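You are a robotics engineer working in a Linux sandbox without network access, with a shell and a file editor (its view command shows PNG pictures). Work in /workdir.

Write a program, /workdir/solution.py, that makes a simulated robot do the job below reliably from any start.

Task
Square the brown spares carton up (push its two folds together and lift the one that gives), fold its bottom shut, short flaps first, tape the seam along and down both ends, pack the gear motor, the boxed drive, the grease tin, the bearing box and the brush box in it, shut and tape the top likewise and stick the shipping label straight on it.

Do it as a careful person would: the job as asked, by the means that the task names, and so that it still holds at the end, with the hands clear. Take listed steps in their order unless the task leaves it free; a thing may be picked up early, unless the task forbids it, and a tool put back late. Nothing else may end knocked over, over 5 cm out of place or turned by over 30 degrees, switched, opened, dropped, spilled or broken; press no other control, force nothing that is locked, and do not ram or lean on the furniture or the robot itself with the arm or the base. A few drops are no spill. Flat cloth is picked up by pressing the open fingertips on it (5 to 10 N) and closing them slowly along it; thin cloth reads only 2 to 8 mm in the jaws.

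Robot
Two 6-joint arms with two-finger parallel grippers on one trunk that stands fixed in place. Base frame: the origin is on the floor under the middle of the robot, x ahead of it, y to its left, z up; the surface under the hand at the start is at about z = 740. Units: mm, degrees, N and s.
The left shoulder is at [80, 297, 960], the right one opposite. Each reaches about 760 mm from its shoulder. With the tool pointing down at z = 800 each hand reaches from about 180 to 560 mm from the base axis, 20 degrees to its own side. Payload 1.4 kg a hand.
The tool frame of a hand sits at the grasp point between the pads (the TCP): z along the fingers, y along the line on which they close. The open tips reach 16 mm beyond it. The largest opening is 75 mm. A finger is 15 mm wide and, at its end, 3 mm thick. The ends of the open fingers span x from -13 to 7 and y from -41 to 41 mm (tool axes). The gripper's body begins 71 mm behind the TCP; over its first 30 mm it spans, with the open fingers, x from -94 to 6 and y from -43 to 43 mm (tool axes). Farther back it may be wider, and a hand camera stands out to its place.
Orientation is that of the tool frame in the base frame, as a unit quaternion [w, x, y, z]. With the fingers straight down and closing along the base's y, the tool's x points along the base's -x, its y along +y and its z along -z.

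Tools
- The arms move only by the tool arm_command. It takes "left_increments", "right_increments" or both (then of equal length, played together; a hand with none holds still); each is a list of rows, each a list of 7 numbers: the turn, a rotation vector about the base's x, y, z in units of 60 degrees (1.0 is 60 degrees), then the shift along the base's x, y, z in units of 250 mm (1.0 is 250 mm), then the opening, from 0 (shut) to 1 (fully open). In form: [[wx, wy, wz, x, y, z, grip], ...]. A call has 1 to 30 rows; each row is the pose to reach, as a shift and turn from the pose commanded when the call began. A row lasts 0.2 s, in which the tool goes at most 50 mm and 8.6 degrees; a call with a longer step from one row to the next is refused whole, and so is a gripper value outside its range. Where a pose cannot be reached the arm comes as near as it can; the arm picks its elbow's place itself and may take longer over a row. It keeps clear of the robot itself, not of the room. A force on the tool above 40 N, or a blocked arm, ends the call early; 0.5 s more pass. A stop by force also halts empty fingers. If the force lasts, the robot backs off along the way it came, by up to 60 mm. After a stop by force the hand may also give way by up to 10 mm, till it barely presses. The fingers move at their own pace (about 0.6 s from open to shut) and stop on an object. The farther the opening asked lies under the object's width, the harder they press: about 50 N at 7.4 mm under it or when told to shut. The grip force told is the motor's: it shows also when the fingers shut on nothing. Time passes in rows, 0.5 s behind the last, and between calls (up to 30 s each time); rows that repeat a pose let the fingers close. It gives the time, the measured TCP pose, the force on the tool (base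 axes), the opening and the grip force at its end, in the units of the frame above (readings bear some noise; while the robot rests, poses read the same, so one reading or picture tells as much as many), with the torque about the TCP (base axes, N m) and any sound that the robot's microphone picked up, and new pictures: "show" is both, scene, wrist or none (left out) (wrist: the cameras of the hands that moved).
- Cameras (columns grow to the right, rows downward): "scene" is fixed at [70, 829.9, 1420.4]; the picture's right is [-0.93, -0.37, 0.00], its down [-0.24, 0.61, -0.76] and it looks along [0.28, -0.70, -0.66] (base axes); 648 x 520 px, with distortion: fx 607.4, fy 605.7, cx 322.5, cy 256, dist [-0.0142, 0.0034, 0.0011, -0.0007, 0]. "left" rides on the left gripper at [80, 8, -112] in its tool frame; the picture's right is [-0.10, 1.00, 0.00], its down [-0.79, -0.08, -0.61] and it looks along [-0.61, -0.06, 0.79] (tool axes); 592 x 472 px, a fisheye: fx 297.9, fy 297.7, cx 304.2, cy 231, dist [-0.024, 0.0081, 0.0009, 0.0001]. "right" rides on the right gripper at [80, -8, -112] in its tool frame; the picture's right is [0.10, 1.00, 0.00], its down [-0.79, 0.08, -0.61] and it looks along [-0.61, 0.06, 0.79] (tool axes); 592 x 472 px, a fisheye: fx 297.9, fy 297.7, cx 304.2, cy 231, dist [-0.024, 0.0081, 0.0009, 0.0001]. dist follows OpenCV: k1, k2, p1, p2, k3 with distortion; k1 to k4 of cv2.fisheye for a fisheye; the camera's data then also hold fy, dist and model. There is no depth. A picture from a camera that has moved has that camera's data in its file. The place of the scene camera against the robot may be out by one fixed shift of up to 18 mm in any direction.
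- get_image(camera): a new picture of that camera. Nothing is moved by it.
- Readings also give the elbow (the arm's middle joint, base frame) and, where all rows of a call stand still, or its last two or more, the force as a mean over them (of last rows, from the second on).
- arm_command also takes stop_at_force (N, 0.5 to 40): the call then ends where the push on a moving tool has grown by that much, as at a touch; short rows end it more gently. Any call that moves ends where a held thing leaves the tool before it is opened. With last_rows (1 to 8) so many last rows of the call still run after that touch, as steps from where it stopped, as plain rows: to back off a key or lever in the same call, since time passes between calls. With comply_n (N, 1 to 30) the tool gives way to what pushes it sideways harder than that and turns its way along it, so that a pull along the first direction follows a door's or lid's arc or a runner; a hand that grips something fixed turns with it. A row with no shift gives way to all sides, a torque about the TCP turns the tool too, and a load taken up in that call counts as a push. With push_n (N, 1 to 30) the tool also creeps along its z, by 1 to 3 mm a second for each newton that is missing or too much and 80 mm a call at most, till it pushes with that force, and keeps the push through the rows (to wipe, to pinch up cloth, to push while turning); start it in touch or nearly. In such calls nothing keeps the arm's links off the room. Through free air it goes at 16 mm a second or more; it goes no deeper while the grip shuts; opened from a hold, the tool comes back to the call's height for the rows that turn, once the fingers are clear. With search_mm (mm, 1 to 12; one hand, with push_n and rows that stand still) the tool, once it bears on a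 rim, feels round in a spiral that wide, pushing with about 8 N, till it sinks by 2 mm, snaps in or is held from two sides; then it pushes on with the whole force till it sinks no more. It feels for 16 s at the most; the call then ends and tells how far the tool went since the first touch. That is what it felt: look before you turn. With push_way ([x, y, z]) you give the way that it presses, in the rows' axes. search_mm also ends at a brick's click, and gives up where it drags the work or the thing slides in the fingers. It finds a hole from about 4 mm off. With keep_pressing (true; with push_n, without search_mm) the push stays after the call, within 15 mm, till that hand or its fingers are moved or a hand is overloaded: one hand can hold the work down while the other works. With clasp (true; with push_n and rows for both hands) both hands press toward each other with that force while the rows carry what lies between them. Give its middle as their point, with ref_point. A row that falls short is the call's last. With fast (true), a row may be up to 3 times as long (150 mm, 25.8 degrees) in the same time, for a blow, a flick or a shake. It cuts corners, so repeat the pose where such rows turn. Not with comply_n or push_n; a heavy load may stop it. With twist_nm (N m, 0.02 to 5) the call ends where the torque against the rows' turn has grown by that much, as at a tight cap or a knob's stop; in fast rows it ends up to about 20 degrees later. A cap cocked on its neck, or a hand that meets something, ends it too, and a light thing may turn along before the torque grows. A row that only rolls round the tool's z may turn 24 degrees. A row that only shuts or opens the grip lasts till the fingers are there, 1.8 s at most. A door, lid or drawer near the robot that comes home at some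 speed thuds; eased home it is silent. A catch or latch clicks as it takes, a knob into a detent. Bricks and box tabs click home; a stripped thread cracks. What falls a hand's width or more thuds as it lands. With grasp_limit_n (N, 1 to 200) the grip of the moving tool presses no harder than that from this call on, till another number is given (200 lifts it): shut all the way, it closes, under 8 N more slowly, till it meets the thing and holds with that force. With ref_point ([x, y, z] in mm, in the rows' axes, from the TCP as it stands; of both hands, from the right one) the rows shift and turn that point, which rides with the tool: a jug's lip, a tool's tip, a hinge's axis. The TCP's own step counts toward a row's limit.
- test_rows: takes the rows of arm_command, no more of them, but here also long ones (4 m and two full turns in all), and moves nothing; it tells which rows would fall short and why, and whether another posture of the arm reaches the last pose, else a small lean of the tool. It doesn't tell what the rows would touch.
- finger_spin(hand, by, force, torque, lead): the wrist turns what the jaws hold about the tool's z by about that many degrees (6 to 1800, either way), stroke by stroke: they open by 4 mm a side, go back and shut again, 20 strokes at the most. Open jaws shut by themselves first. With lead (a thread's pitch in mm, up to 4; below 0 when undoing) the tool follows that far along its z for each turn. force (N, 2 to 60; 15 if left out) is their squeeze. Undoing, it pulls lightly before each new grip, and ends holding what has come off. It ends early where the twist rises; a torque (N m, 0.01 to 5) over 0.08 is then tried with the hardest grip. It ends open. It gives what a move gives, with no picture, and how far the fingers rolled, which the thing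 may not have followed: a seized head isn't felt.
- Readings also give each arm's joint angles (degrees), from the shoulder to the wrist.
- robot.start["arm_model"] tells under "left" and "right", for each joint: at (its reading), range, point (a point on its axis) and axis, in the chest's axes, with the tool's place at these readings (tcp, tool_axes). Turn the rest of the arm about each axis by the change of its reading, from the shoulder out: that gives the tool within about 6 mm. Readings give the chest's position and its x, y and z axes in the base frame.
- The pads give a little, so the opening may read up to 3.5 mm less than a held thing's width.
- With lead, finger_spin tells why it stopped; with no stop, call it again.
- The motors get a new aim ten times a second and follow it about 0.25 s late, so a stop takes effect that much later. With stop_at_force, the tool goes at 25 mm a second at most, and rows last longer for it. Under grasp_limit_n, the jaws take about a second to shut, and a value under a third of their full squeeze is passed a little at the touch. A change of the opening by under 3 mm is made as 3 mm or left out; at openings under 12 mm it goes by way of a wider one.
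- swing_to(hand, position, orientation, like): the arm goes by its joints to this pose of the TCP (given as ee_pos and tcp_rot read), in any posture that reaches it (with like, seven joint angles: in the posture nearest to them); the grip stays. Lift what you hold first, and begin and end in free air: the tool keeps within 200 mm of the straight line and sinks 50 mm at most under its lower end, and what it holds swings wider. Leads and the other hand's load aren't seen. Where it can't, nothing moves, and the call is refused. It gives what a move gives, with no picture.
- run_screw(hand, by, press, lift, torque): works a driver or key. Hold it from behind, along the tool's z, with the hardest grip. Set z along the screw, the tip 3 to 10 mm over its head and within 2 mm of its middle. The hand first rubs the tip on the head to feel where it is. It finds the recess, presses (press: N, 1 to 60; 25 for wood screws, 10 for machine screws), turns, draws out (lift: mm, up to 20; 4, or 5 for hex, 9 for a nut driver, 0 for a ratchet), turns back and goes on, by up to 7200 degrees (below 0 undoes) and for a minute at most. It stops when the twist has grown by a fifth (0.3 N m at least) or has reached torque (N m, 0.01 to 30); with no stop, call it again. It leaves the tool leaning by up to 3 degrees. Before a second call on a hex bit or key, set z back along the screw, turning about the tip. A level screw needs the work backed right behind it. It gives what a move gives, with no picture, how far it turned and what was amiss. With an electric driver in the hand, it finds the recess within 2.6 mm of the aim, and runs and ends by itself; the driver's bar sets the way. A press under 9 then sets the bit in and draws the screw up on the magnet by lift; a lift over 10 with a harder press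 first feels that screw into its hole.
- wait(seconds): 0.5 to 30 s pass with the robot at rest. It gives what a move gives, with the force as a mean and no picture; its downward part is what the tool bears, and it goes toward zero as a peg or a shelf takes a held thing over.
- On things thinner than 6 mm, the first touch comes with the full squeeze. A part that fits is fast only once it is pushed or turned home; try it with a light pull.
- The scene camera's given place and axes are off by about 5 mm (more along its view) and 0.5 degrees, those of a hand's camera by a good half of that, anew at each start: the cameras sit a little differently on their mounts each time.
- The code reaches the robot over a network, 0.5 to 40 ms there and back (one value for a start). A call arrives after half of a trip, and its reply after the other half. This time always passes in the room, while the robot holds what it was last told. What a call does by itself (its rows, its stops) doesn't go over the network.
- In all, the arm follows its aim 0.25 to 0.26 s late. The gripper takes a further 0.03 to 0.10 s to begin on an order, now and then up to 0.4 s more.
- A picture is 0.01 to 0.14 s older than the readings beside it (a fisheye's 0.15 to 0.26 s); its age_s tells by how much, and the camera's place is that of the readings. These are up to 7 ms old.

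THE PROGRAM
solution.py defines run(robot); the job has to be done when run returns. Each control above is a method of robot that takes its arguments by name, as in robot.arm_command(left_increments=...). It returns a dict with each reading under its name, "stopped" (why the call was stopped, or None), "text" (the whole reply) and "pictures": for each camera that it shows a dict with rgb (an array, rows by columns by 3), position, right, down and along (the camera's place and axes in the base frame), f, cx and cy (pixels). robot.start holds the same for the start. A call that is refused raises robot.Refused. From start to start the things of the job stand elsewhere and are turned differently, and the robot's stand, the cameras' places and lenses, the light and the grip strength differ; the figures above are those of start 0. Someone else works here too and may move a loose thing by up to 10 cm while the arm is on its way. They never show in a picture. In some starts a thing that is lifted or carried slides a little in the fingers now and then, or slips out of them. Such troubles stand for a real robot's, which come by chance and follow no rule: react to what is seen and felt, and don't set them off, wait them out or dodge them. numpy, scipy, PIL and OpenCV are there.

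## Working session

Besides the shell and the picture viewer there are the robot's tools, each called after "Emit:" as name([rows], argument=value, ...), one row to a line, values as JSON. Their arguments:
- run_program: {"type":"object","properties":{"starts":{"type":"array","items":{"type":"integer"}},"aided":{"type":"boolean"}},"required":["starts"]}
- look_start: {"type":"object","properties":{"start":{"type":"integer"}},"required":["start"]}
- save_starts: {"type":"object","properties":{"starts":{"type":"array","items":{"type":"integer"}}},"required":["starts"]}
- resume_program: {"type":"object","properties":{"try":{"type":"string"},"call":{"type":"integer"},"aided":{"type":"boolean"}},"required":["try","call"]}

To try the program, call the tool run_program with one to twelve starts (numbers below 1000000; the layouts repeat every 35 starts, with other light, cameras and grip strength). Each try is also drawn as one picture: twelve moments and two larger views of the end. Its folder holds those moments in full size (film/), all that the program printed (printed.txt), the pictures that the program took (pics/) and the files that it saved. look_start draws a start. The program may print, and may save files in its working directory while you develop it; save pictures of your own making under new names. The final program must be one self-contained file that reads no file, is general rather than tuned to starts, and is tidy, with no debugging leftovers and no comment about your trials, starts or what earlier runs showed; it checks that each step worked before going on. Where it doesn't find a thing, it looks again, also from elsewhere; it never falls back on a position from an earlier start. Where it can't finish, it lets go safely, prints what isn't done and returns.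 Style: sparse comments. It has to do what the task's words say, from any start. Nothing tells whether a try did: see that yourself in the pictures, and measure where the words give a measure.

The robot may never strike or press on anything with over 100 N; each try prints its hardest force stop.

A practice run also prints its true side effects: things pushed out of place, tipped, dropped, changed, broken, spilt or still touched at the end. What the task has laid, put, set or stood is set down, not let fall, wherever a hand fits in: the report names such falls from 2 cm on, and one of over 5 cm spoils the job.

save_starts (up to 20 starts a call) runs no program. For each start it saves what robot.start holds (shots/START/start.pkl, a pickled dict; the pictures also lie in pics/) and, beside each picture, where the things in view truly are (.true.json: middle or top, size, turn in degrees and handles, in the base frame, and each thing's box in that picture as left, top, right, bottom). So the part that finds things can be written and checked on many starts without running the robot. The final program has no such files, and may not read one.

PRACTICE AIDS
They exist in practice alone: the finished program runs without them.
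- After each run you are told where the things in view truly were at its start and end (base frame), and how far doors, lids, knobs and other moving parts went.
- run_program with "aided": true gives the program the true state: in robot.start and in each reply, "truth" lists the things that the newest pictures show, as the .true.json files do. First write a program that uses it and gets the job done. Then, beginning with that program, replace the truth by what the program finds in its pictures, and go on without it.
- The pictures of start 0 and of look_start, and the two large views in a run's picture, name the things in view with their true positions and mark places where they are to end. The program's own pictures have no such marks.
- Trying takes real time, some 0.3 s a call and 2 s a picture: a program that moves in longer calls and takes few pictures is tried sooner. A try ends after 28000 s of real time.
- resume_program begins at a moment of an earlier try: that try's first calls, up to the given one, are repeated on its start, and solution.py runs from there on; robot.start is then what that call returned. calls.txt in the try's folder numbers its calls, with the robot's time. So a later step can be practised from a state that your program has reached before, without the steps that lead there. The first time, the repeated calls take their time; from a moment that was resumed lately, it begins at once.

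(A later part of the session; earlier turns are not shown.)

```bash
cd /workdir/src; cat job.py
```

```text
class Job:
    def __init__(self, robot):
        self.arms = Arms(robot)
        self.things, self.corner, self.packed = {}, None, []
        self.gun_home = self.gun_grip = self.label_grip = None
        self.guesses = []  # how else the carton may lie, should the move that is under way fail
        self.load = None  # the hand that holds a loose thing, the thing as it lay, and a way to put it back

    @property
    def carton(self):
        return self.things['carton']

    def boxes(self, *skip):
        rear = block(self.corner + vec(720, 700, 0), 0, (400, 2000, 240))
        return [rear] + [box for name, thing in self.things.items() if name not in skip for box in thing.boxes()]

    def travel(self, skip=(), loads=None, **goals):
        self.arms.travel(goals, self.boxes(*skip), loads)

    def best(self, hand, poses, lo, hi, opening=0, skip=(), cost=None, enough=15, extra=(), load=None):
        """The choice within bounds for which a run of poses is easiest to take."""
        boxes = TRUNK + self.boxes(*skip) + list(extra)
        balls = hand_balls(opening) if load is None else np.vstack([hand_balls(opening), load])

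        def score(x):
            return np.minimum(ease(hand, *poses(x), balls, boxes).min(-1), enough) - (cost(x) if cost else 0)

        x = search(score, lo, hi, size=120)[0]
        return x, ease(hand, *poses(x[None]), balls, boxes).min()

    # Looking

    def views(self, *hands):
        return [View(self.arms.picture(h)) for h in hands]

    def survey(self):
        views = []
        for az, r, z, tilt in ((0, 110, 1135, 10), (20, 170, 1150, 18), (-14, 200, 1155, 20), (5, 270, 1130, 28), (-30, 150, 1140, 15)):
            goals = {}
            for h in HANDS:
                R = aimed(az * SIDE[h], tilt)
                goals[h] = vec(60, 300 * SIDE[h], z) + r * heading(az * SIDE[h]) - R @ CAMERA[h], R, 0
            self.arms.travel(goals, [])
            views += self.views(*HANDS)
            flat = len(views) > 4 and find(views, 'flat carton', [], 1)
            if flat:
                self.corner, self.things = find_all(flat)
                if len(self.things) == len(LOOKS):
                    return self.arms.calibration.learn(flat)
        found, self.things = [thing.name for thing in self.things.values()], {}
        raise Failed('not found: ' + ', '.join(name for name in LOOKS if name not in found))

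    def look(self, target, far, tilt, swing, hands=HANDS):
        """Views of a point, each hand's from its own side."""
        goals = {}
        for h in hands:
            az = azimuth(target - vec(100, 400 * SIDE[h], 0)) + swing * SIDE[h]
            goals[h] = self.arms.viewpoint(h, target, self.boxes(), az, tilt, far, goals.get(OTHER[h]))
        self.travel(**goals)
        return self.views(*hands)

    def others(self, name):
        return [box for other, thing in self.things.items() if other != name for box in thing.boxes()]

    def update_carton(self, views):
        fits = []
        for guess in [self.carton] + self.guesses[::-1]:
            fits += filter(None, [fit_carton(views, guess, self.others('carton'))])
            if fits and fits[-1].support()[1] > .8:
                break
        if not fits:
            return False
        fit = max(fits, key=lambda fit: fit.support()[0])
        self.things['carton'], self.guesses = fit.thing, []
        if fit.support()[1] > .75:
            self.arms.calibration.learn(fit)
        fit.settled()
        return True

    def confirm_carton(self, within, hands=HANDS):
        """A last look from where the hands are."""
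        before = self.carton
        self.update_carton(self.views(*hands))
        if norm(self.carton.centre - before.centre) > within:
            raise Moved('the carton has moved')
        return self.carton

    def see_carton(self):
        c = self.carton
        target = c.lid() if c.name == 'carton' else c.at(-35, 0, .7 * SIZES[c.name][2])
        for far, tilt, swing in ((400 if c.name == 'lying carton' else 340, 38, 0), (430, 28, 25), (400, 45, -20)):
            views = self.look(target, far, tilt, swing)
            if self.update_carton(views):
                c = self.carton
                if c.name == 'carton' and (c.taped or is_taped(views, c)):
                    c.taped, c.labelled, c.flaps[:] = True, is_labelled(views, c), 90
                return
        raise Failed('the carton is not as it should be')

    def spot(self, name, views, within=130):
        """Brings the place of a loose thing up to date, as the hand that looks at it has to go by it. Tells whether it was seen."""
        old = self.things[name]
        old = Thing(name, old.centre, old.az)
        fit = find(views, name, self.others(name), norm(GRID - old.centre) < within, old)
        if fit:
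            centre = fit.thing.centre - fit.errors[:, 3:].mean(0)
            self.things[name] = Thing(name, centre, old.az + wrap(fit.thing.az - old.az, LOOKS[name][2]), centre[2])
        return bool(fit)

    def confirm(self, name, hand, within, needed=True):
        """A last look at a loose thing from where the hand is."""
        before = self.things[name]
        if not self.spot(name, self.views(hand)) and needed:
            raise Failed('the %s is not where it was' % name)
        now = self.things[name]
        if norm(now.centre - before.centre) > within or abs(wrap(now.az - before.az, 180)) > 18:
            raise Moved('the %s has moved' % name)

    def find_again(self, name):
        place = self.things[name].centre
        hands = [h for h in HANDS if SIDE[h] * place[1] > -100]
        return any(self.spot(name, self.look(place, *view, hands), within)
                   for within, *view in ((150, 300, 20, 0), (350, 380, 30, 35), (550, 380, 25, -35)))

    def work_place(self, ahead=385):
        """The spot nearest the middle of both arms' reach where the carton can be turned."""
        boxes = self.boxes('carton') + (self.gun_home.boxes() if self.gun_home else [])

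        def score(x):
            p = vec(x[:, 0], x[:, 1], TABLE + 10)
            return np.minimum(gaps(p, 165, boxes), 0) + 3 * np.minimum(on_table(p, self.corner) - 105, 0) - .3 * norm(x - (ahead, 0))

        return vec(*search(score, (300, -150), (600, 200))[0], TABLE)

    # Squaring

    def slide_flat(self):
        """Drags the flat carton under two fingertips to where both hands have room at its folds."""
        arms, boxes = self.arms, TRUNK + self.boxes('carton')
        around, share = self.others('carton'), np.linspace(0, 1, 5)[:, None]
        around = marked(around, edge_marks(around, 25))

        def score(x):
            flat = self.carton
            centre, A = vec(x[:, :1], x[:, 1:2], TABLE), rot(Z, x[:, 2:3])
            rooms = [ease(h, centre + apply(A, p), A @ R, hand_balls(70 * k), boxes).min(-1)
                     for k, h in enumerate(HANDS) for p, R in [fold_poses(h, x[:, 3 + 2 * k:5 + 2 * k])]]
            passing = (around - (flat.centre + share * (centre - flat.centre))[:, :, None]) @ rot(Z, flat.az + share.T * (x[:, 2:3] - flat.az))
            clear = (np.abs(passing) - vec(*SIZES[flat.name]) / 2)[..., :2].max(-1).min(-1)
            rooms += [clear[:, -1], 3 * (clear.min(1) - np.minimum(clear[:, 0], 5)) + 20, on_table(centre[:, 0], self.corner) - 85]
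            return -np.maximum(20 - np.array(rooms), 0).sum(0) - np.abs(x - (385, 0, 0, *FOLD_CHOICE[2] * 2)) @ (.05, .02, .15, .2, .1, .2, .1)

        x, room = search(score, (300, -200, -30, *FOLD_CHOICE[0] * 2), (600, 200, 30, *FOLD_CHOICE[1] * 2), size=180, rounds=12)
        goal = Thing('flat carton', x, x[2])
        along = np.clip(400 - (x[0] + self.carton.centre[0]) / 2, -40, 45)
        self.note('slide', x, room, 'from', self.carton.centre[:2], self.carton.az)

        def at(place, up=0, press=0, drag=0):
            points = [[flat.at(along, 135 * SIDE[h], 10 + up) for flat in (place, self.carton, goal)] for h in HANDS]
            return [pushing(h, p, aimed(place.az - 15 * SIDE[h], 6), drag * unit(end - start) * ramp(norm(end - start), 0, 30) - press * Z) for h, (p, start, end) in zip(HANDS, points)]

        for _ in range(3):
            flat = self.carton
            if norm(flat.centre - goal.centre) < 16 and abs(flat.az - goal.az) < 5:
                return
            self.travel(**dict(zip(HANDS, at(flat, 45))))
            self.confirm_carton(25)
            arms.both([at(flat, 10), at(flat, 0, 8)], speed=50)
            arms.both([at(flat, 0, 8, 3), at(goal, 0, 8, 3)], speed=50)
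            self.note('dragged', [(arms.tip(h) - goal.centre) @ rot(Z, goal.az) for h in HANDS])
            arms.both([at(goal), at(goal, 45)], speed=60)
            self.things['carton'] = goal
            self.see_carton()

    def square(self):
        """The left fingertips stop one fold. A right pad pushes and lifts the other, and bends the tube well past square."""
        self.slide_flat()
        arms, flat = self.arms, self.carton

        def choose(hand, opening):
            def poses(x):
                p, R = fold_poses(hand, x)
                return flat.centre + p @ rot(Z, flat.az).T, rot(Z, flat.az) @ R

            return self.best(hand, poses, *FOLD_CHOICE[:2], opening, ['carton'], lambda x: np.abs(x - FOLD_CHOICE[2]) @ (.2, .15))

        (x, room), (y, more) = choose('left', 0), choose('right', 70)
        self.note('square', x, room, y, more)
        A, C = vec(x[1], 206, 0), vec(y[1], -208, 0)

        def waypoint(hand, point, R, force):
            turn = rot(Z, flat.az)
            return pushing(hand, flat.at(*point), turn @ R, turn @ force, 70 / 75 * (hand == 'right'))

        def at(angle, push, press=0, stand=10, by=0 * Z):
            way = vec(0, cos(.41 * angle), -sin(.41 * angle))
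            return (waypoint('left', *stopping(angle, x[0], A + by), -push * way * Y - stand * Z),
                    waypoint('right', *lifting(angle, y[0], C + by), push * way - press * Z))

        def tips():
            return (np.stack([arms.tip('left'), arms.tip('right') - 35 * arms.pose('right')[1][:, 1]]) - flat.centre) @ rot(Z, flat.az)

        self.travel(**dict(zip(HANDS, at(2, 0, 0, 0, 70 * Z))))
        flat = self.confirm_carton(25)
        arms.both([at(2, 0, 0, 0, 20 * Z)], speed=80)
        arms.both([at(2, 0, 4, 8)], speed=30)
        A, floor = tips()
        for height in (8, 6, 10, 4):  # the pad's edge has to meet the fold between its two layers, or the carton stays flat
            C = floor + height * Z
            arms.track({'right': at(2, 0)[1]}, within=1, tries=2, most=3)
            arms.shift('right', 42 * heading(flat.az + 90), speed=35)
            A, C = tips()
            arms.both([at(2, 7)], speed=50)
            span = norm(np.subtract(*tips()))
            arms.both([at(*stage) for stage in ((3, 12), (4.5, 17), (4.5, 22), (7, 22), (11, 22), (18, 17), (30, 10), (45, 7))], speed=40)
            self.note('opened', height, span, span - norm(np.subtract(*tips())))
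            if norm(np.subtract(*tips())) < 335:
                raise Failed('the fingers have slipped over a fold')
            if span - norm(np.subtract(*tips())) > 14:
                break
            arms.both([at(14, 7), at(2, 4), at(2, 0)], speed=60)
        else:
            raise Failed('the carton does not open')
        self.guesses = [flat, Lying('tube', flat.at(0, 77), flat.az)]
        arms.both([at(65, 5), at(88, 3.5)], speed=60)
        shift = float(np.clip((self.work_place() - flat.at(0, 77)) @ heading(flat.az + 90), -170, -50)) * Y
        arms.both([at(88, 3.5, 0, 0, 10 * Z), at(88, 3.5, 0, 0, 10 * Z + shift), at(90, 3, 9, 0, shift)], speed=70)
        self.things['carton'] = Lying('tube', flat.at(*(77 * Y + shift)), flat.az)
        self.watch('shifted')
        arms.move({'left': [at(90, 0, 0, 0, shift + by)[0] for by in ((0, 30, 25), (-40, 60, 200), (-60, 150, 220))]}, speed=180)
        arms.move({'right': [at(*stage, by=shift)[1] for stage in ((100, 2.5, 8), (112, 1.5, 7), (124, 1, 7), (136, 1, 8))]}, speed=60)
        self.watch('over')
        arms.ask('wait', seconds=8)
        arms.move({'right': [at(angle, 0, press, by=shift)[1] for angle, press in ((124, 3), (112, 2), (100, 1), (88, 0))]
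                   + [at(88, 0, by=shift + vec(0, -25, 60))[1]]}, speed=80)
        self.guesses = [flat]
        self.see_carton()

    def stand_up(self):
        """Tips the lying tube over its far end by its upper long flap, so that its bottom comes up."""
        arms, tube, place = self.arms, self.carton, self.work_place()
        pivots = tube.at(131), place - HALF[1] * X
        # Each stage: the tube's tilt, the share of the way, the lift, the flap's bend, and how far the fingers are over its edge.
        tilt, share, lift, bend, depth = np.array([(0, 0, 0, 32, -32), (0, 0, 0, 32, 18), (15, 0, 0, 17, 18), (31, 0, 0, 0, 18), (31, 0, 25, 0, 18),
                                                   (50, .5, 25, 0, 18), (70, 1, 25, 0, 18), (70, 1, 0, 0, 18), (80, 1, 0, 0, 18), (90, 1, 0, 0, 18),
                                                   (90, 1, 0, 0, -28)], float).T[..., None]

        def poses(x, s):
            A = rot(Z, tube.az * (1 - share[:, 0])) @ rot(Y, tilt[:, 0])
            F = A @ rot(Y, bend[:, 0])
            aside = s * (x[:, 1:] + (18 - depth.T) * sin(x[:, :1]))
            p = pivots[0] + share * (pivots[1] - pivots[0]) + lift * Z + apply(A, vec(-262, aside, 165))
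            return p + depth * F[..., 0], F @ rot(Z, -s * x[:, :1]) @ frame(X, s * Y)

        options = {h: self.best(h, partial(poses, s=SIDE[h]), (0, -25), (60, 60), 60, ['carton'], lambda x: np.abs(x - (30, 0)) @ (.1, .15)) for h in HANDS}
        hand = max(HANDS, key=lambda h: options[h][1] - .1 * options[h][0][1])
        self.note('stand', options)
        way = list(zip(*(a[0] for a in poses(options[hand][0][None], SIDE[hand]))))
        self.rest(OTHER[hand])
        self.travel(**{hand: (*way[0], .8)})
        arms.move({hand: [(*way[1], .8), (*way[1], .5), (*way[2], .35), (*way[3], .2)]}, speed=70)
        self.pinch(hand)
        self.guesses = [Carton(place, 90, STANDING)]
        arms.move({hand: [(*pose, 0) for pose in way[4:7]]}, speed=80)
        arms.move({hand: [(*pose, 0) for pose in way[7:10]]}, speed=50)
        self.release(hand, way[10], self.guesses[0])

    def pinch(self, *hands):
        self.arms.move({h: [(*self.arms.aim(h)[:2], 0)] for h in hands}, hold=3, grasp_limit_n=200)
        if not all(1.2 < self.arms.opening(h) < 6 for h in hands):
            raise Failed('no flap between the fingers at %.1f mm' % self.arms.opening(hands[0]))

    def release(self, hand, away, carton):
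        """Lets go of the carton where it has been set down, and looks at it."""
        self.things['carton'], self.guesses = carton, []
        self.arms.grip(hand, .5)
        self.arms.move({hand: [(*away, .5)]})
        self.see_carton()

    def rest(self, *hands):
        goals = {}
        for h in hands:
< truncated lines 285-709 >
...        return np.minimum(np.min(rooms, 0), 15) - np.abs(x - (75, 20, 50)) @ (.05, .02, .02)

            x, room = search(score, (60, -40, 0), (95, 70, 90), size=120)
            options.append((room, hand, *(a[0] for a in poses(x[None])), SIDE[hand] * x[2], x))
        self.note('upright', [(round(o[0]), o[1][0], o[5]) for o in options])
        _, hand, p, R, az = max(options, key=lambda option: option[0])[:5]
        self.rest(OTHER[hand])
        self.travel(**{hand: (p[-2], R[-2], .6)})
        arms.move({hand: [(p[0], R[0], .6)]}, speed=70)
        self.pinch(hand)
        self.guesses = [Lying(c.name, centres[3], c.az + .45 * (az - c.az)), Carton(centres[4], c.az + .7 * (az - c.az), UPRIGHT), Carton(place, az, UPRIGHT)]
        arms.move({hand: [(a, b, 0) for a, b in zip(p[1:-3], R[1:-3])]}, speed=80, turn=28)
        self.watch('hanging')
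        arms.move({hand: [(p[-3], R[-3], 0)]}, speed=30)
        self.release(hand, (p[-1], R[-1]), self.guesses[-1])

    # Packing

    def splay(self):
        """Bends the short flaps outward, both at once, to let a hand and its camera into the carton."""
        arms, c = self.arms, self.carton
        stages = [(0, 115), (0, 66), (-25, 66), (-50, 66), (-74, 66), (-55, 66), (-40, 66), (-40, 120)]
        ways = {h: self.bending(h, stages, (10, -10), (50, 40), (25, 0)) for h in HANDS}

        def go(stages, grip, **how):
            arms.move({h: [(*way[k], grip) for k in stages] for h, way in ways.items()}, **how)

        self.travel(**{h: (*way[0], .6) for h, way in ways.items()})
        go([1], .6, speed=70)
        self.pinch(*HANDS)
        go([2, 3, 4], 0, turn=30)
        self.watch('splayed')
        go([5, 6], 0, turn=30)
        go([6, 7], .4, speed=70)
        c.flaps[::2] = -40
        self.see_carton()

    def grasp(self, thing, turn, lean, offset=0):
        """The tool's pose on one of the goods, in the thing's own axes."""
        R = aimed(turn, lean)
        return heading(turn) * np.asarray(offset)[..., None] + max(8, SIZES[thing.name][2] - 18) * Z - TIP * R[..., 2], R

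    def grasp_options(self, thing):
        """For each hand and width to be spanned: the best turn of the tool at each of the LEANS, and the room that it leaves."""
        length, width, _ = SIZES[thing.name]
        A, boxes = rot(Z, thing.az), TRUNK + self.boxes(thing.name)
        for hand, span in product(HANDS, {width, length}):
            if SIDE[hand] * thing.centre[1] > -60 and span < 60:
                turns = np.arange(0, 360, 15 if thing.name == 'grease tin' else 90 if length == width else 180) + 90.0 * (span != width)
                p, R = self.grasp(thing, turns[:, None], LEANS)
                p, R = thing.centre + apply(A, p), A @ R
                room = np.minimum(*(ease(hand, p - back * R[..., 2], R, hand_balls(span + 20), boxes) for back in (0, 70)))
                sight = p[..., None, :] + np.linspace(.1, .7, 7)[:, None] * apply(R, CAMERA[hand])[..., None, :]
                room = np.minimum(room, gaps(sight, 0, boxes).min(-1) - 8)
                yield hand, span, turns[room.argmax(0)], room.max(0)

    def plan_packing(self, thing):
        """The best grasp and way into the carton."""
        c, (length, width, tall) = self.carton, SIZES[thing.name]
        far = c.out(c.facing(X))
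        left = np.cross(Z, far)
        slot = c.centre + SLOTS[thing.name][0] * far + SLOTS[thing.name][1] * left
        packed = [box for other in self.packed for box in other.boxes()]
        height = vec(0, 30, 70, 110, 150, 195)[:, None]
        plans = []
        for hand, span, turns, outside in self.grasp_options(thing):
            along = length + width - span
            corners = np.array(list(product((-.5, 0, .5), (-.5, .5), (0, 1)))) * (along, span, tall)
            play = max(0, along - 50) / 2.5

            def poses(x):
                lean, offset, ahead, aside, yaw, pitch, roll = x[:, :7].T
                p, R = self.grasp(thing, 0.0, lean, offset * play)
                A = rot(Z, azimuth(-SIDE[hand] * left) + yaw) @ rot(X, roll) @ rot(-Y, pitch)
                low = apply(A[:, None], corners)[..., 2].min(1, keepdims=True)
                foot = slot + ahead[:, None] * far + aside[:, None] * left + (FLOOR - TABLE - low + x[:, 11:]) * Z
                way = (foot + apply(A, p))[:, None] + height * (Z + x[:, None, 7:8] * far + x[:, None, 8:9] * left)
                share = (height[:, 0] / 195) ** 1.5
                B = rot(-left, x[:, 9:10] * share) @ rot(far, x[:, 10:11] * share) @ A[:, None]
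                return way, B @ R[:, None], way[:, :, None] + apply(B[:, :, None], (corners - p[:, None])[:, None]), foot, A

            def rooms(x):
                p, R, load, foot, _ = poses(x)
                walls = (HALF[:2] - 3.6 - np.abs((load[:, :-1] - c.centre) @ rot(Z, c.az))[..., :2]).min((1, 2, 3))
                reach, clear = joints_for(hand, p, R)[1].min(-1), ease(hand, p, R, hand_balls(span + 12), c.boxes(20), False).min(-1)
                others = np.minimum(gaps(load[:, :2], 0, packed).min((1, 2)), 3 + ease(hand, p[:, 0], R[:, 0], hand_balls(span + 12), packed, False))
                return np.stack([np.interp(x[:, 0], LEANS, outside), reach, clear, walls, others]), norm(foot - slot)

            def score(x):
                room, off = rooms(x)
                tilt = np.hypot(x[:, 5], x[:, 6])
                lack = np.maximum(vec(6, 5, 11, 6, 5)[:, None] - room, 0)
                return -lack.sum(0) - .15 * off - .1 * tilt - np.maximum(tilt - 16, 0) - .05 * np.abs(x[:, 4]) - np.abs(x[:, 1]) - .2 * x[:, 11]

            x, value = search(score, (-25, -1, -8, -8, -10, -16, -16, -.3, -.4, -5, -25, 0), (20, 1, 8, 8, 10, 16, 16, .3, .4, 35, 25, 8), rounds=12)
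            p, R, _, foot, A = (a[0] for a in poses(x[None]))
            turn = turns[np.abs(LEANS - x[0]).argmin()]
            plans.append(dict(value=value, hand=hand, span=span, grasp=self.grasp(thing, turn, x[0], x[1] * play), way=list(zip(p, R)), x=x,
                              rooms=rooms(x[None])[0][:, 0], place=Thing(thing.name, foot, azimuth(A[:, 0]) + 90 * (span != width), FLOOR)))
        return max(plans, key=lambda plan: plan['value'])

    def plan_relay(self, thing):
        """A grasp, and a free spot near the arm from which the thing can be taken with upright fingers."""
        plans = []
        for hand, span, turns, room in self.grasp_options(thing):
            value = np.minimum(room, 10) - .05 * np.abs(LEANS)
            k = value.argmax()
            plans.append(dict(value=value[k], hand=hand, span=span, grasp=self.grasp(thing, turns[k], LEANS[k])))
        plan = max(plans, key=lambda plan: plan['value'])
        hand, (p, R), boxes = plan['hand'], plan['grasp'], self.boxes(thing.name)
        base = vec(60, 300 * SIDE[hand], TABLE)

        def poses(x):
            spot, A = base + x[:, :1] * heading(x[:, 1]), rot(Z, x[:, 1] + x[:, 2] - azimuth(-R[:, 0]))
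            return spot, spot + apply(A, p), A @ R

        def score(x):
            spot, p, R = poses(x)
            free = gaps(spot + 20 * Z, SIZES[thing.name][0] / 2, boxes)
            room = np.minimum(np.minimum(ease(hand, p, R, hand_balls(75), TRUNK + boxes), free - 15), on_table(spot, self.corner) - 50)
            return np.minimum(room, 15) + .1 * np.minimum(gaps(spot + 90 * Z, 0, boxes), 120) - .1 * np.abs(x[:, 0] - 330) - .02 * np.abs(x[:, 2])

        x = search(score, (250, -70, -70), (520, 70, 70), size=120)[0]
        spot, p, Q = (a[0] for a in poses(x[None]))
        self.note('relay', plan['value'], x)
        return dict(plan, way=[(p, Q), (p + 30 * Z, Q), (p + 95 * Z, Q)], place=Thing(thing.name, spot, azimuth((Q @ R.T)[:, 0])))

    def carry(self, name, plan):
        """Takes one of the goods and sets it down as planned."""
        arms, hand, planned, (p, R) = self.arms, plan['hand'], self.things[name], plan['grasp']
        wide, size = min(1, (plan['span'] + 22) / 75), vec(*SIZES[name])
        balls = np.column_stack([(vec((-.3, .3), 0, .5) * size - p) @ R, [size[1] * .6] * 2])

        def at(back):
            thing = self.things[name]
            A = rot(Z, planned.az + wrap(thing.az - planned.az, 90) * (name != 'grease tin'))
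            return thing.centre + A @ (p - back * R[:, 2]), A @ R

        def put(way, place):
            self.travel(loads={hand: balls}, **{hand: (*way[-1], 0)})
            arms.move({hand: [(*pose, 0) for pose in way[-2:0:-1]]}, speed=80)
            arms.move({hand: [(*way[0], 0)]}, speed=35)
            self.note('down', arms.pose(hand)[0] - arms.aim(hand)[0])
            self.things[name], self.load, grip = place, None, min(1, (arms.opening(hand) + 13) / 75)
            arms.grip(hand, grip)
            arms.move({hand: [(*pose, grip) for pose in way[1:]]}, speed=90)

        self.rest(OTHER[hand])
        self.travel(**{hand: (*at(75), wide)})
        free = arms.trail(hand)
        for back, within in ((32, 32), (0, 20)):
            self.confirm(name, hand, within, back > 0)
            arms.move({hand: [(*at(back), wide)]}, speed=45)
            self.note('trail', free, arms.trail(hand))
            if (arms.trail(hand) - free) @ at(0)[1][:, 2] > 11 or norm(arms.trail(hand) - free) > 25:
                raise Failed('the fingers have met something')
        arms.track({hand: (*at(0), wide)}, within=2, tries=1, most=3)
        if not 15 < arms.grip(hand, 0, hold=2, grasp_limit_n=SQUEEZE[name]) < plan['span'] + 6:
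            raise Failed('the %s is not between the fingers' % name)
        lift = [(at(0)[0] + up * Z, at(0)[1]) for up in (0, 30, 95)]
        thing = self.things.pop(name)
        self.load = hand, thing, partial(put, lift, thing)
        arms.move({hand: [(*lift[-1], 0)]}, speed=90)
        self.note('lifted', arms.opening(hand), arms.pose(hand)[0] - arms.aim(hand)[0])
        put(plan['way'], plan['place'])

    def pack(self, name):
        plan = self.plan_packing(self.things[name])
        self.note('plan', plan['hand'], plan['value'], plan['rooms'], plan['x'])
        if plan['rooms'][0] < 8 and plan['rooms'].min() < 3:
            self.carry(name, self.plan_relay(self.things[name]))
            plan = self.plan_packing(self.things[name])
            self.note('plan', plan['hand'], plan['value'], plan['rooms'], plan['x'])
        self.carry(name, plan)
        self.packed.append(self.things.pop(name))
        self.see_carton()

    # The course of the job

    def let_go(self):
        """Draws the hands back from whatever they are at, and puts back what one of them still holds."""
        arms, (holder, thing, put_back) = self.arms, self.load or (None, None, None)
        if holder and arms.opening(holder) < 12:
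            self.things[thing.name], self.load, holder = Thing(thing.name, arms.tip(holder), thing.az), None, None
        for hand in HANDS:
            (p, R), grip = arms.pose(hand), 0 if hand == holder else min(1, (arms.opening(hand) + 20) / 75)
            up = max(50, self.carton.lid(up=110)[2] - p[2]) if hand == holder and self.carton.name == 'carton' else 50
            with suppress(Failed):
                arms.move({hand: [(p, R, grip)]}, hold=2)
                arms.move({hand: [(p - 50 * R[:, 2], R, grip), (p - 50 * R[:, 2] + up * Z, R, grip)]}, speed=60)
        if holder:
            with suppress(Failed):
                put_back()
            if self.load and arms.opening(holder) < 12:
                self.let_go()

    def look_again(self, name):
        if self.things:
            self.see_carton()
        if name in self.things and not self.find_again(name):
            c, thing = self.carton, self.things[name]
            if name not in GOODS or gaps(thing.centre, 0, [block(c.centre, c.az, 2 * HALF + Z)]) > 40:
                raise Failed('the %s is not to be found' % name)
            self.packed.append(self.things.pop(name))  # it has left the fingers over the carton

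    def attempt(self, action, done=None, name=None):
        """Does a step until it is seen to be done. `name` is the loose thing that it needs."""
        trouble = None
        for _ in range(8):
            try:
                if trouble and not isinstance(trouble, Moved):
                    self.let_go()
                    self.look_again(name)
                trouble = None
                if not (done and done()):
                    action()
                if not done or done():
                    return
            except Failed as failure:
                trouble = failure
                self.note('AGAIN', failure)
        raise Failed(trouble or 'it does not take effect')

    def placed(self, for_taping, action, *args):
        """Does an action with the carton in its place: across the robot, or with its seam pointing between the shoulders."""
        place = self.work_place(405 if for_taping else 385)
        az = .1 * place[1] - 24 if for_taping else 90
        for _ in range(2):
            c = self.carton
            if (abs(wrap(c.az - az, 180)) > 10 or norm(c.centre - place) > 45) and np.abs(c.flaps[1::2]).min() < 15:
                self.turn_carton(place, az)
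        action(*args)

    def closing(self, end):
        def flaps(k):
            return self.carton.flaps[k::2]

        return [('fold the short %s flaps' % end, partial(self.placed, False, self.fold_short), lambda: flaps(0).min() > 72),
                ('start a long %s flap' % end, partial(self.placed, True, self.start_long_flap), lambda: flaps(1).max() > 15),
                ('fold the long %s flaps' % end, partial(self.placed, True, self.fold_long), lambda: flaps(1).min() > 33),
                ('tape the ' + end, self.tape, lambda: self.carton.taped, 'tape gun')]

    def steps(self):
        def upright():
            return self.carton.name == 'carton' and self.carton.hinge == UPRIGHT

        return [('look round', self.survey),
                ('lay the gun ready', self.turn_gun, self.gun_ready, 'tape gun'),
                ('square the carton', self.square, lambda: self.carton.name == 'tube'),
                ('stand the carton up', self.stand_up, lambda: self.carton.name == 'carton'),
                *self.closing('bottom'),
                ('lay the carton down', self.lay_down, lambda: self.carton.name == 'lying carton'),
                ('set the carton upright', self.set_upright, upright),
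                ('spread the short flaps', partial(self.placed, False, self.splay), lambda: self.carton.flaps[::2].max() < -22),
                *[('pack the ' + name, partial(self.placed, False, self.pack, name), lambda name=name: name not in self.things, name) for name in GOODS],
                *self.closing('top'),
                ('stick the label on', self.stick_label, lambda: self.carton.labelled, 'label feeder'),
                ('rub the label down', self.rub_label),
                ('put the gun back', self.return_gun, self.gun_is_home, 'tape gun'),
                ('clear the hands', partial(self.rest, *HANDS))]
```

Emit:
run_program(starts=[15,16,17,18,19,22,24,25,26,27,28,29], aided=true)

```text
start 15: the program ran to its end; ended at 1096 s after 567 calls; force stops 1, the hardest at 44 N; side effects: none; picture: runs/108_start15/film.png
truly, at the start (base frame, mm): brown spares carton middle [407.0, 61.0, 742.0], turned -74.0 degrees; gear motor middle [325.0, -432.0, 760.0], turned 97.0 degrees; brown spares carton inside top [364.0, 49.0, 823.0], turned -74.0 degrees; boxed drive middle [335.0, 272.0, 756.0], turned 136.0 degrees; grease tin middle [549.0, -444.0, 760.0], turned 41.0 degrees; bearing box middle [424.0, 396.0, 754.0], turned -97.0 degrees; brush box middle [462.0, 249.0, 751.0], turned -53.0 degrees; shipping label middle [617.0, 294.0, 815.0], turned -104.0 degrees; brown spares carton left wall middle [397.0, 95.0, 748.0], turned to 2.0 degrees (shut 90.0, open 0.0); brown spares carton left bottom flap middle [313.0, 71.0, 748.0], turned to 0.0 degrees (shut 90.0, open 0.0); brown spares carton left top flap middle [481.0, 119.0, 748.0], turned to 0.0 degrees (shut 90.0, open 0.0); brown spares carton front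 bottom flap middle [319.0, 36.0, 742.0], turned to 0.0 degrees (shut 90.0, open 0.0); brown spares carton front top flap middle [495.0, 86.0, 742.0], turned to 0.0 degrees (shut 90.0, open 0.0); red tape gun middle [469.0, -275.0, 769.0], turned 20.0 degrees; label feeder middle [643.0, 288.0, 777.0], turned -104.0 degrees; brown spares carton back wall middle [451.0, -93.0, 751.0], turned to 178.0 degrees (shut 90.0, open 0.0)
truly, at the end (base frame, mm): brown spares carton middle [464.0, 82.0, 792.0], turned -29.0 degrees; shipping label middle [446.0, 35.0, 845.0], turned -118.0 degrees; brown spares carton left top flap middle [359.0, 48.0, 839.0], turned to 90.0 degrees (shut 90.0, open 0.0); brown spares carton left wall middle [323.0, 67.0, 792.0], turned to 88.6 degrees (shut 90.0, open 0.0); red tape gun middle [476.0, -268.0, 769.0], turned 21.0 degrees; brown spares carton back top flap middle [407.0, -27.0, 843.0], turned to 90.2 degrees (shut 90.0, open 0.0); brown spares carton back wall middle [387.0, -62.0, 792.0], turned to 91.4 degrees (shut 90.0, open 0.0); brown spares carton front top flap middle [444.0, 47.0, 843.0], turned to 90.3 degrees (shut 90.0, open 0.0); brown spares carton right top flap middle [491.0, -28.0, 839.0], turned to 90.0 degrees (shut 90.0, open 0.0); brown spares carton right wall middle [527.0, -47.0, 792.0], turned to 88.6 degrees (shut 90.0, open 0.0); label feeder middle [642.0, 288.0, 777.0], turned -104.0 degrees
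truly, parts that move: brown spares carton left wall turns from 90 (shut) to 0 (open) degrees: 2 at the start, 2 to 135 on the way, 88.6 at the end; brown spares carton left bottom flap turns from 90 (shut) to 0 (open) degrees: 0 at the start, 0 to 148.5 on the way, 89.7 at the end; brown spares carton left top flap turns from 90 (shut) to 0 (open) degrees: 0 at the start, -73.5 to 132.7 on the way, 90 at the end; brown spares carton front bottom flap turns from 90 (shut) to 0 (open) degrees: 0 at the start, -5 to 90.3 on the way, 90 at the end; brown spares carton front top flap turns from 90 (shut) to 0 (open) degrees: 0 at the start, -0.4 to 90.3 on the way, 90.3 at the end; brown spares carton back wall turns from 90 (shut) to 0 (open) degrees: 178 at the start, 45 to 178 on the way, 91.4 at the end; brown spares carton right bottom flap turns from 90 (shut) to 0 (open) degrees: -0 at the start, -0 to 143.4 on the way, 89.7 at the end; brown spares carton back bottom flap turns from 90 (shut) to 0 (open) degrees: 0 at the start, -5.1 to 90.3 on the way, 90 at the end
AGAIN t=749 fold the long top flaps stopped in row 3 (right hand): the force on the tool passed its limit at 44 N (the readings are from after the ['placed:1866', 'fold_long:1329', 'fold_pair:1270']

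start 16: the program ran to its end; ended at 968 s after 507 calls; force stops 0; side effects: none; picture: runs/108_start16/film.png
truly, at the start (base frame, mm): brown spares carton middle [435.0, 130.0, 742.0], turned -90.0 degrees; gear motor middle [392.0, -408.0, 760.0], turned -58.0 degrees; brown spares carton inside top [390.0, 130.0, 823.0], turned -90.0 degrees; boxed drive middle [354.0, 391.0, 756.0], turned 95.0 degrees; grease tin middle [510.0, -429.0, 760.0], turned -61.0 degrees; bearing box middle [428.0, 328.0, 754.0], turned 93.0 degrees; brush box middle [653.0, 195.0, 751.0], turned -176.0 degrees; shipping label middle [555.0, 345.0, 815.0], turned -90.0 degrees; brown spares carton left bottom flap middle [348.0, 165.0, 748.0], turned to 0.0 degrees (shut 90.0, open 0.0); brown spares carton front bottom flap middle [344.0, 130.0, 742.0], turned to 0.0 degrees (shut 90.0, open 0.0); brown spares carton left wall middle [435.0, 165.0, 748.0], turned to 2.0 degrees (shut 90.0, open 0.0); brown spares carton left top flap middle [522.0, 165.0, 748.0], turned to 0.0 degrees (shut 90.0, open 0.0); brown spares carton front top flap middle [526.0, 130.0, 742.0], turned to 0.0 degrees (shut 90.0, open 0.0); brown spares carton back bottom flap middle [344.0, -30.0, 751.0], turned to 0.0 degrees (shut 90.0, open 0.0); label feeder middle [581.0, 345.0, 777.0], turned -90.0 degrees; brown spares carton back wall middle [435.0, -30.0, 751.0], turned to 178.0 degrees (shut 90.0, open 0.0)
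truly, at the end (base frame, mm): brown spares carton middle [438.0, 77.0, 792.0], turned -30.0 degrees; shipping label middle [414.0, 28.0, 845.0], turned -120.0 degrees; brown spares carton left top flap middle [331.0, 44.0, 839.0], turned to 90.0 degrees (shut 90.0, open 0.0); brown spares carton left wall middle [296.0, 64.0, 792.0], turned to 89.9 degrees (shut 90.0, open 0.0); brown spares carton front top flap middle [418.0, 42.0, 843.0], turned to 90.3 degrees (shut 90.0, open 0.0); brown spares carton back top flap middle [377.0, -29.0, 843.0], turned to 90.2 degrees (shut 90.0, open 0.0); brown spares carton back wall middle [357.0, -65.0, 792.0], turned to 90.1 degrees (shut 90.0, open 0.0); red tape gun middle [464.0, -249.0, 769.0], turned 12.0 degrees; brown spares carton right top flap middle [463.0, -32.0, 839.0], turned to 90.0 degrees (shut 90.0, open 0.0); label feeder middle [581.0, 345.0, 777.0], turned -90.0 degrees; brown spares carton right wall middle [499.0, -52.0, 792.0], turned to 89.9 degrees (shut 90.0, open 0.0)
truly, parts that move: brown spares carton left bottom flap turns from 90 (shut) to 0 (open) degrees: 0 at the start, 0 to 149.1 on the way, 89.7 at the end; brown spares carton front bottom flap turns from 90 (shut) to 0 (open) degrees: 0 at the start, -5.6 to 90.3 on the way, 90 at the end; brown spares carton left wall turns from 90 (shut) to 0 (open) degrees: 2 at the start, 2 to 135 on the way, 89.9 at the end; brown spares carton left top flap turns from 90 (shut) to 0 (open) degrees: 0 at the start, -73.6 to 129.3 on the way, 90 at the end; brown spares carton front top flap turns from 90 (shut) to 0 (open) degrees: 0 at the start, 0 to 90.3 on the way, 90.3 at the end; brown spares carton back bottom flap turns from 90 (shut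) to 0 (open) degrees: 0 at the start, -2.4 to 90.3 on the way, 90 at the end; brown spares carton back wall turns from 90 (shut) to 0 (open) degrees: 178 at the start, 45 to 178 on the way, 90.1 at the end; brown spares carton right bottom flap turns from 90 (shut) to 0 (open) degrees: -0 at the start, -0 to 143.1 on the way, 89.7 at the end
AGAIN t=461 pack the boxed drive stopped in row 6 (left hand): the held thing left the tool; the commanded pose is now the measured one ['placed:1866', 'pack:1808', 'carry:1797']

start 17: the program ran to its end; ended at 974 s after 504 calls; force stops 0; side effects: none; picture: runs/108_start17/film.png
truly, at the start (base frame, mm): brown spares carton middle [385.0, 130.0, 742.0], turned -90.0 degrees; gear motor middle [291.0, -410.0, 760.0], turned -160.0 degrees; brown spares carton inside top [340.0, 130.0, 823.0], turned -90.0 degrees; boxed drive middle [247.0, 332.0, 756.0], turned -85.0 degrees; grease tin middle [505.0, -374.0, 760.0], turned 90.0 degrees; bearing box middle [337.0, 423.0, 754.0], turned -114.0 degrees; brush box middle [382.0, 298.0, 751.0], turned 50.0 degrees; shipping label middle [505.0, 345.0, 815.0], turned -90.0 degrees; brown spares carton left bottom flap middle [298.0, 165.0, 748.0], turned to 0.0 degrees (shut 90.0, open 0.0); brown spares carton left wall middle [385.0, 165.0, 748.0], turned to 2.0 degrees (shut 90.0, open 0.0); brown spares carton front bottom flap middle [294.0, 130.0, 742.0], turned to 0.0 degrees (shut 90.0, open 0.0); brown spares carton left top flap middle [472.0, 165.0, 748.0], turned to 0.0 degrees (shut 90.0, open 0.0); red tape gun middle [409.0, -246.0, 769.0], turned 10.0 degrees; label feeder middle [531.0, 345.0, 777.0], turned -90.0 degrees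; brown spares carton front top flap middle [476.0, 130.0, 742.0], turned to 0.0 degrees (shut 90.0, open 0.0); brown spares carton back bottom flap middle [294.0, -30.0, 751.0], turned to 0.0 degrees (shut 90.0, open 0.0)
truly, at the end (base frame, mm): brown spares carton middle [444.0, 42.0, 792.0], turned -37.0 degrees; shipping label middle [414.0, -4.0, 845.0], turned -127.0 degrees; brown spares carton back top flap middle [369.0, -55.0, 843.0], turned to 90.2 degrees (shut 90.0, open 0.0); red tape gun middle [421.0, -249.0, 769.0], turned 10.0 degrees; brown spares carton left top flap middle [333.0, 23.0, 839.0], turned to 90.0 degrees (shut 90.0, open 0.0); brown spares carton back wall middle [344.0, -88.0, 792.0], turned to 89.6 degrees (shut 90.0, open 0.0); brown spares carton left wall middle [301.0, 48.0, 792.0], turned to 90.4 degrees (shut 90.0, open 0.0); brown spares carton right top flap middle [455.0, -68.0, 839.0], turned to 90.0 degrees (shut 90.0, open 0.0); brown spares carton front top flap middle [420.0, 10.0, 843.0], turned to 90.3 degrees (shut 90.0, open 0.0); label feeder middle [531.0, 345.0, 777.0], turned -90.0 degrees; brown spares carton right wall middle [487.0, -93.0, 792.0], turned to 90.4 degrees (shut 90.0, open 0.0)
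truly, parts that move: brown spares carton left bottom flap turns from 90 (shut) to 0 (open) degrees: 0 at the start, 0 to 142.2 on the way, 89.7 at the end; brown spares carton left wall turns from 90 (shut) to 0 (open) degrees: 2 at the start, 2 to 135 on the way, 90.4 at the end; brown spares carton front bottom flap turns from 90 (shut) to 0 (open) degrees: 0 at the start, -2.8 to 90.3 on the way, 90 at the end; brown spares carton left top flap turns from 90 (shut) to 0 (open) degrees: 0 at the start, -74.1 to 124.2 on the way, 90 at the end; brown spares carton front top flap turns from 90 (shut) to 0 (open) degrees: 0 at the start, -0.1 to 90.3 on the way, 90.3 at the end; brown spares carton back bottom flap turns from 90 (shut) to 0 (open) degrees: 0 at the start, -2.4 to 90.3 on the way, 90 at the end; brown spares carton right bottom flap turns from 90 (shut) to 0 (open) degrees: -0 at the start, -0 to 141.5 on the way, 89.7 at the end; brown spares carton right wall turns from 90 (shut) to 0 (open) degrees: 2 at the start, 2 to 135 on the way, 90.4 at the end
AGAIN t=427 pack the gear motor the gear motor has moved ['placed:1866', 'pack:1808', 'carry:1786']
AGAIN t=751 tape the top the roller is not to be seen ['tape:1474', 'roller_miss:2012', 'roller_miss:1442']

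start 18: the program ran to its end; ended at 1010 s after 531 calls; force stops 0; side effects: none; picture: runs/108_start18/film.png
truly, at the start (base frame, mm): brown spares carton middle [481.0, 161.0, 742.0], turned -79.0 degrees; gear motor middle [503.0, -325.0, 760.0], turned -117.0 degrees; brown spares carton inside top [437.0, 152.0, 823.0], turned -79.0 degrees; boxed drive middle [421.0, 431.0, 756.0], turned -117.0 degrees; grease tin middle [700.0, -330.0, 760.0], turned -8.0 degrees; bearing box middle [578.0, 506.0, 754.0], turned 84.0 degrees; brush box middle [410.0, 330.0, 751.0], turned -99.0 degrees; shipping label middle [675.0, 399.0, 815.0], turned -120.0 degrees; brown spares carton back bottom flap middle [423.0, -14.0, 751.0], turned to 0.0 degrees (shut 90.0, open 0.0); brown spares carton left bottom flap middle [389.0, 178.0, 748.0], turned to 0.0 degrees (shut 90.0, open 0.0); brown spares carton right bottom flap middle [433.0, -48.0, 745.0], turned to -0.0 degrees (shut 90.0, open 0.0); brown spares carton left wall middle [474.0, 195.0, 748.0], turned to 2.0 degrees (shut 90.0, open 0.0); brown spares carton front bottom flap middle [392.0, 143.0, 742.0], turned to 0.0 degrees (shut 90.0, open 0.0); brown spares carton left top flap middle [560.0, 212.0, 748.0], turned to 0.0 degrees (shut 90.0, open 0.0); brown spares carton back wall middle [512.0, 4.0, 751.0], turned to 178.0 degrees (shut 90.0, open 0.0); brown spares carton right wall middle [519.0, -31.0, 745.0], turned to 2.0 degrees (shut 90.0, open 0.0)
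truly, at the end (base frame, mm): brown spares carton middle [432.0, 79.0, 792.0], turned -31.0 degrees; grease tin middle [697.0, -328.0, 760.0], turned -8.0 degrees; shipping label middle [401.0, 32.0, 845.0], turned -120.0 degrees; brown spares carton left top flap middle [326.0, 47.0, 839.0], turned to 90.0 degrees (shut 90.0, open 0.0); brown spares carton left wall middle [290.0, 68.0, 792.0], turned to 89.3 degrees (shut 90.0, open 0.0); brown spares carton front top flap middle [411.0, 44.0, 843.0], turned to 90.3 degrees (shut 90.0, open 0.0); brown spares carton back top flap middle [371.0, -28.0, 843.0], turned to 90.2 degrees (shut 90.0, open 0.0); brown spares carton back wall middle [350.0, -63.0, 792.0], turned to 90.7 degrees (shut 90.0, open 0.0); brown spares carton right top flap middle [456.0, -31.0, 839.0], turned to 90.0 degrees (shut 90.0, open 0.0); red tape gun middle [528.0, -194.0, 769.0], turned 9.0 degrees; brown spares carton right wall middle [491.0, -51.0, 792.0], turned to 89.3 degrees (shut 90.0, open 0.0)
truly, parts that move: brown spares carton back bottom flap turns from 90 (shut) to 0 (open) degrees: 0 at the start, -2.7 to 90.3 on the way, 90 at the end; brown spares carton left bottom flap turns from 90 (shut) to 0 (open) degrees: 0 at the start, 0 to 146.5 on the way, 89.7 at the end; brown spares carton right bottom flap turns from 90 (shut) to 0 (open) degrees: -0 at the start, -0.1 to 147.8 on the way, 89.7 at the end; brown spares carton left wall turns from 90 (shut) to 0 (open) degrees: 2 at the start, 2 to 135 on the way, 89.3 at the end; brown spares carton front bottom flap turns from 90 (shut) to 0 (open) degrees: 0 at the start, -2.6 to 90.3 on the way, 90 at the end; brown spares carton left top flap turns from 90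 (shut) to 0 (open) degrees: 0 at the start, -73.6 to 132.1 on the way, 90 at the end; brown spares carton back wall turns from 90 (shut) to 0 (open) degrees: 178 at the start, 45 to 178 on the way, 90.7 at the end; brown spares carton right wall turns from 90 (shut) to 0 (open) degrees: 2 at the start, 2 to 135 on the way, 89.3 at the end
AGAIN t=511 pack the grease tin stopped in row 8 (right hand): the arm was blocked; the commanded pose is now the measured one ['placed:1866', 'pack:1805', 'carry:1799']
AGAIN t=534 pack the bearing box the fingers have met something ['placed:1866', 'pack:1808', 'carry:1790']
AGAIN t=570 pack the bearing box the fingers have met something ['placed:1866', 'pack:1808', 'carry:1790']
AGAIN t=917 stick the label on the label feeder has moved ['stick_label:1550', 'take_label:1542', 'confirm:1045']

start 19: the program ran to its end; ended at 981 s after 510 calls; force stops 2, the hardest at 45 N; side effects: none; picture: runs/108_start19/film.png
truly, at the start (base frame, mm): brown spares carton middle [424.0, 161.0, 742.0], turned -58.0 degrees; gear motor middle [350.0, -342.0, 760.0], turned -167.0 degrees; brown spares carton inside top [386.0, 137.0, 823.0], turned -58.0 degrees; boxed drive middle [331.0, 400.0, 756.0], turned -97.0 degrees; grease tin middle [567.0, -318.0, 760.0], turned 1.0 degrees; bearing box middle [313.0, 481.0, 754.0], turned 170.0 degrees; brush box middle [438.0, 381.0, 751.0], turned -83.0 degrees; shipping label middle [624.0, 399.0, 815.0], turned -67.0 degrees; brown spares carton front bottom flap middle [346.0, 112.0, 742.0], turned to 0.0 degrees (shut 90.0, open 0.0); brown spares carton left bottom flap middle [331.0, 144.0, 748.0], turned to 0.0 degrees (shut 90.0, open 0.0); brown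 spares carton back bottom flap middle [432.0, -23.0, 751.0], turned to 0.0 degrees (shut 90.0, open 0.0); brown spares carton right bottom flap middle [454.0, -51.0, 745.0], turned to -0.0 degrees (shut 90.0, open 0.0); brown spares carton left wall middle [405.0, 190.0, 748.0], turned to 2.0 degrees (shut 90.0, open 0.0); brown spares carton left top flap middle [479.0, 237.0, 748.0], turned to 0.0 degrees (shut 90.0, open 0.0); brown spares carton back wall middle [509.0, 25.0, 751.0], turned to 178.0 degrees (shut 90.0, open 0.0); brown spares carton right wall middle [528.0, -5.0, 745.0], turned to 2.0 degrees (shut 90.0, open 0.0)
truly, at the end (base frame, mm): brown spares carton middle [444.0, 91.0, 792.0], turned -27.0 degrees; shipping label middle [422.0, 32.0, 846.0], turned -118.0 degrees; brown spares carton left top flap middle [341.0, 54.0, 839.0], turned to 90.0 degrees (shut 90.0, open 0.0); brown spares carton left wall middle [305.0, 72.0, 792.0], turned to 88.5 degrees (shut 90.0, open 0.0); brown spares carton back top flap middle [391.0, -19.0, 843.0], turned to 90.2 degrees (shut 90.0, open 0.0); brown spares carton front top flap middle [426.0, 55.0, 843.0], turned to 90.3 degrees (shut 90.0, open 0.0); brown spares carton back wall middle [372.0, -56.0, 792.0], turned to 91.5 degrees (shut 90.0, open 0.0); red tape gun middle [485.0, -193.0, 769.0], turned 7.0 degrees; brown spares carton right top flap middle [475.0, -18.0, 839.0], turned to 90.0 degrees (shut 90.0, open 0.0); brown spares carton right wall middle [512.0, -36.0, 792.0], turned to 88.5 degrees (shut 90.0, open 0.0)
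truly, parts that move: brown spares carton front bottom flap turns from 90 (shut) to 0 (open) degrees: 0 at the start, -5.1 to 90.3 on the way, 90 at the end; brown spares carton left bottom flap turns from 90 (shut) to 0 (open) degrees: 0 at the start, 0 to 149.5 on the way, 89.7 at the end; brown spares carton back bottom flap turns from 90 (shut) to 0 (open) degrees: 0 at the start, -4.5 to 90.3 on the way, 90 at the end; brown spares carton right bottom flap turns from 90 (shut) to 0 (open) degrees: -0 at the start, -0.1 to 143.3 on the way, 89.7 at the end; brown spares carton left wall turns from 90 (shut) to 0 (open) degrees: 2 at the start, 2 to 135 on the way, 88.5 at the end; brown spares carton left top flap turns from 90 (shut) to 0 (open) degrees: 0 at the start, -73 to 132.1 on the way, 90 at the end; brown spares carton back wall turns from 90 (shut) to 0 (open) degrees: 178 at the start, 45 to 178 on the way, 91.5 at the end; brown spares carton right wall turns from 90 (shut) to 0 (open) degrees: 2 at the start, 2 to 135 on the way, 88.5 at the end
AGAIN t=720 fold the long top flaps stopped in row 4 (right hand): the force on the tool passed its limit at 42 N (the readings are from after the ['placed:1866', 'fold_long:1329', 'fold_pair:1270']
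AGAIN t=739 fold the long top flaps stopped in row 3 (right hand): the force on the tool passed its limit at 45 N (the readings are from after the ['placed:1866', 'fold_long:1329', 'fold_pair:1270']

start 22: the program ran to its end; ended at 1193 s after 629 calls; force stops 1, the hardest at 42 N; side effects: so gun is still touched; picture: runs/108_start22/film.png
truly, at the start (base frame, mm): brown spares carton middle [535.0, 230.0, 742.0], turned -90.0 degrees; gear motor middle [487.0, -280.0, 760.0], turned -73.0 degrees; brown spares carton inside top [490.0, 230.0, 823.0], turned -90.0 degrees; boxed drive middle [466.0, 597.0, 756.0], turned -87.0 degrees; grease tin middle [630.0, -320.0, 760.0], turned 54.0 degrees; bearing box middle [389.0, 377.0, 754.0], turned 67.0 degrees; brush box middle [576.0, 435.0, 751.0], turned -7.0 degrees; shipping label middle [655.0, 445.0, 815.0], turned -90.0 degrees; brown spares carton back bottom flap middle [444.0, 70.0, 751.0], turned to 0.0 degrees (shut 90.0, open 0.0); brown spares carton left bottom flap middle [448.0, 265.0, 748.0], turned to 0.0 degrees (shut 90.0, open 0.0); brown spares carton front bottom flap middle [444.0, 230.0, 742.0], turned to 0.0 degrees (shut 90.0, open 0.0); brown spares carton back wall middle [535.0, 70.0, 751.0], turned to 178.0 degrees (shut 90.0, open 0.0); brown spares carton left wall middle [535.0, 265.0, 748.0], turned to 2.0 degrees (shut 90.0, open 0.0); red tape gun middle [559.0, -146.0, 769.0], turned 10.0 degrees; brown spares carton back top flap middle [626.0, 70.0, 751.0], turned to 0.0 degrees (shut 90.0, open 0.0); brown spares carton left top flap middle [622.0, 265.0, 748.0], turned to 0.0 degrees (shut 90.0, open 0.0)
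truly, at the end (base frame, mm): brown spares carton middle [498.0, 125.0, 792.0], turned -48.0 degrees; shipping label middle [655.0, 445.0, 815.0], turned -90.0 degrees; red tape gun middle [401.0, 95.0, 1005.0], turned -54.0 degrees; brown spares carton front top flap middle [468.0, 98.0, 843.0], turned to 90.3 degrees (shut 90.0, open 0.0); brown spares carton left top flap middle [388.0, 126.0, 839.0], turned to 90.0 degrees (shut 90.0, open 0.0); brown spares carton back top flap middle [410.0, 40.0, 843.0], turned to 90.3 degrees (shut 90.0, open 0.0); brown spares carton left wall middle [360.0, 155.0, 792.0], turned to 88.7 degrees (shut 90.0, open 0.0); brown spares carton back wall middle [380.0, 13.0, 792.0], turned to 91.3 degrees (shut 90.0, open 0.0); label feeder middle [681.0, 445.0, 777.0], turned -90.0 degrees; leaflet middle [929.0, 100.0, 873.0], turned -90.0 degrees
truly, parts that move: brown spares carton back bottom flap turns from 90 (shut) to 0 (open) degrees: 0 at the start, -2.8 to 90.3 on the way, 90 at the end; brown spares carton left bottom flap turns from 90 (shut) to 0 (open) degrees: 0 at the start, 0 to 149.9 on the way, 89.7 at the end; brown spares carton front bottom flap turns from 90 (shut) to 0 (open) degrees: 0 at the start, -2.2 to 90.3 on the way, 90 at the end; brown spares carton back wall turns from 90 (shut) to 0 (open) degrees: 178 at the start, 45 to 178 on the way, 91.3 at the end; brown spares carton left wall turns from 90 (shut) to 0 (open) degrees: 2 at the start, 2 to 135 on the way, 88.7 at the end; brown spares carton back top flap turns from 90 (shut) to 0 (open) degrees: 0 at the start, -7.5 to 90.3 on the way, 90.3 at the end; brown spares carton left top flap turns from 90 (shut) to 0 (open) degrees: 0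 at the start, -72.3 to 130.5 on the way, 90 at the end; brown spares carton right bottom flap turns from 90 (shut) to 0 (open) degrees: -0 at the start, -0 to 141.9 on the way, 89.7 at the end
AGAIN t=767 fold the long top flaps stopped in row 4 (right hand): the force on the tool passed its limit at 42 N (the readings are from after the ['placed:1866', 'fold_long:1329', 'fold_pair:1270']
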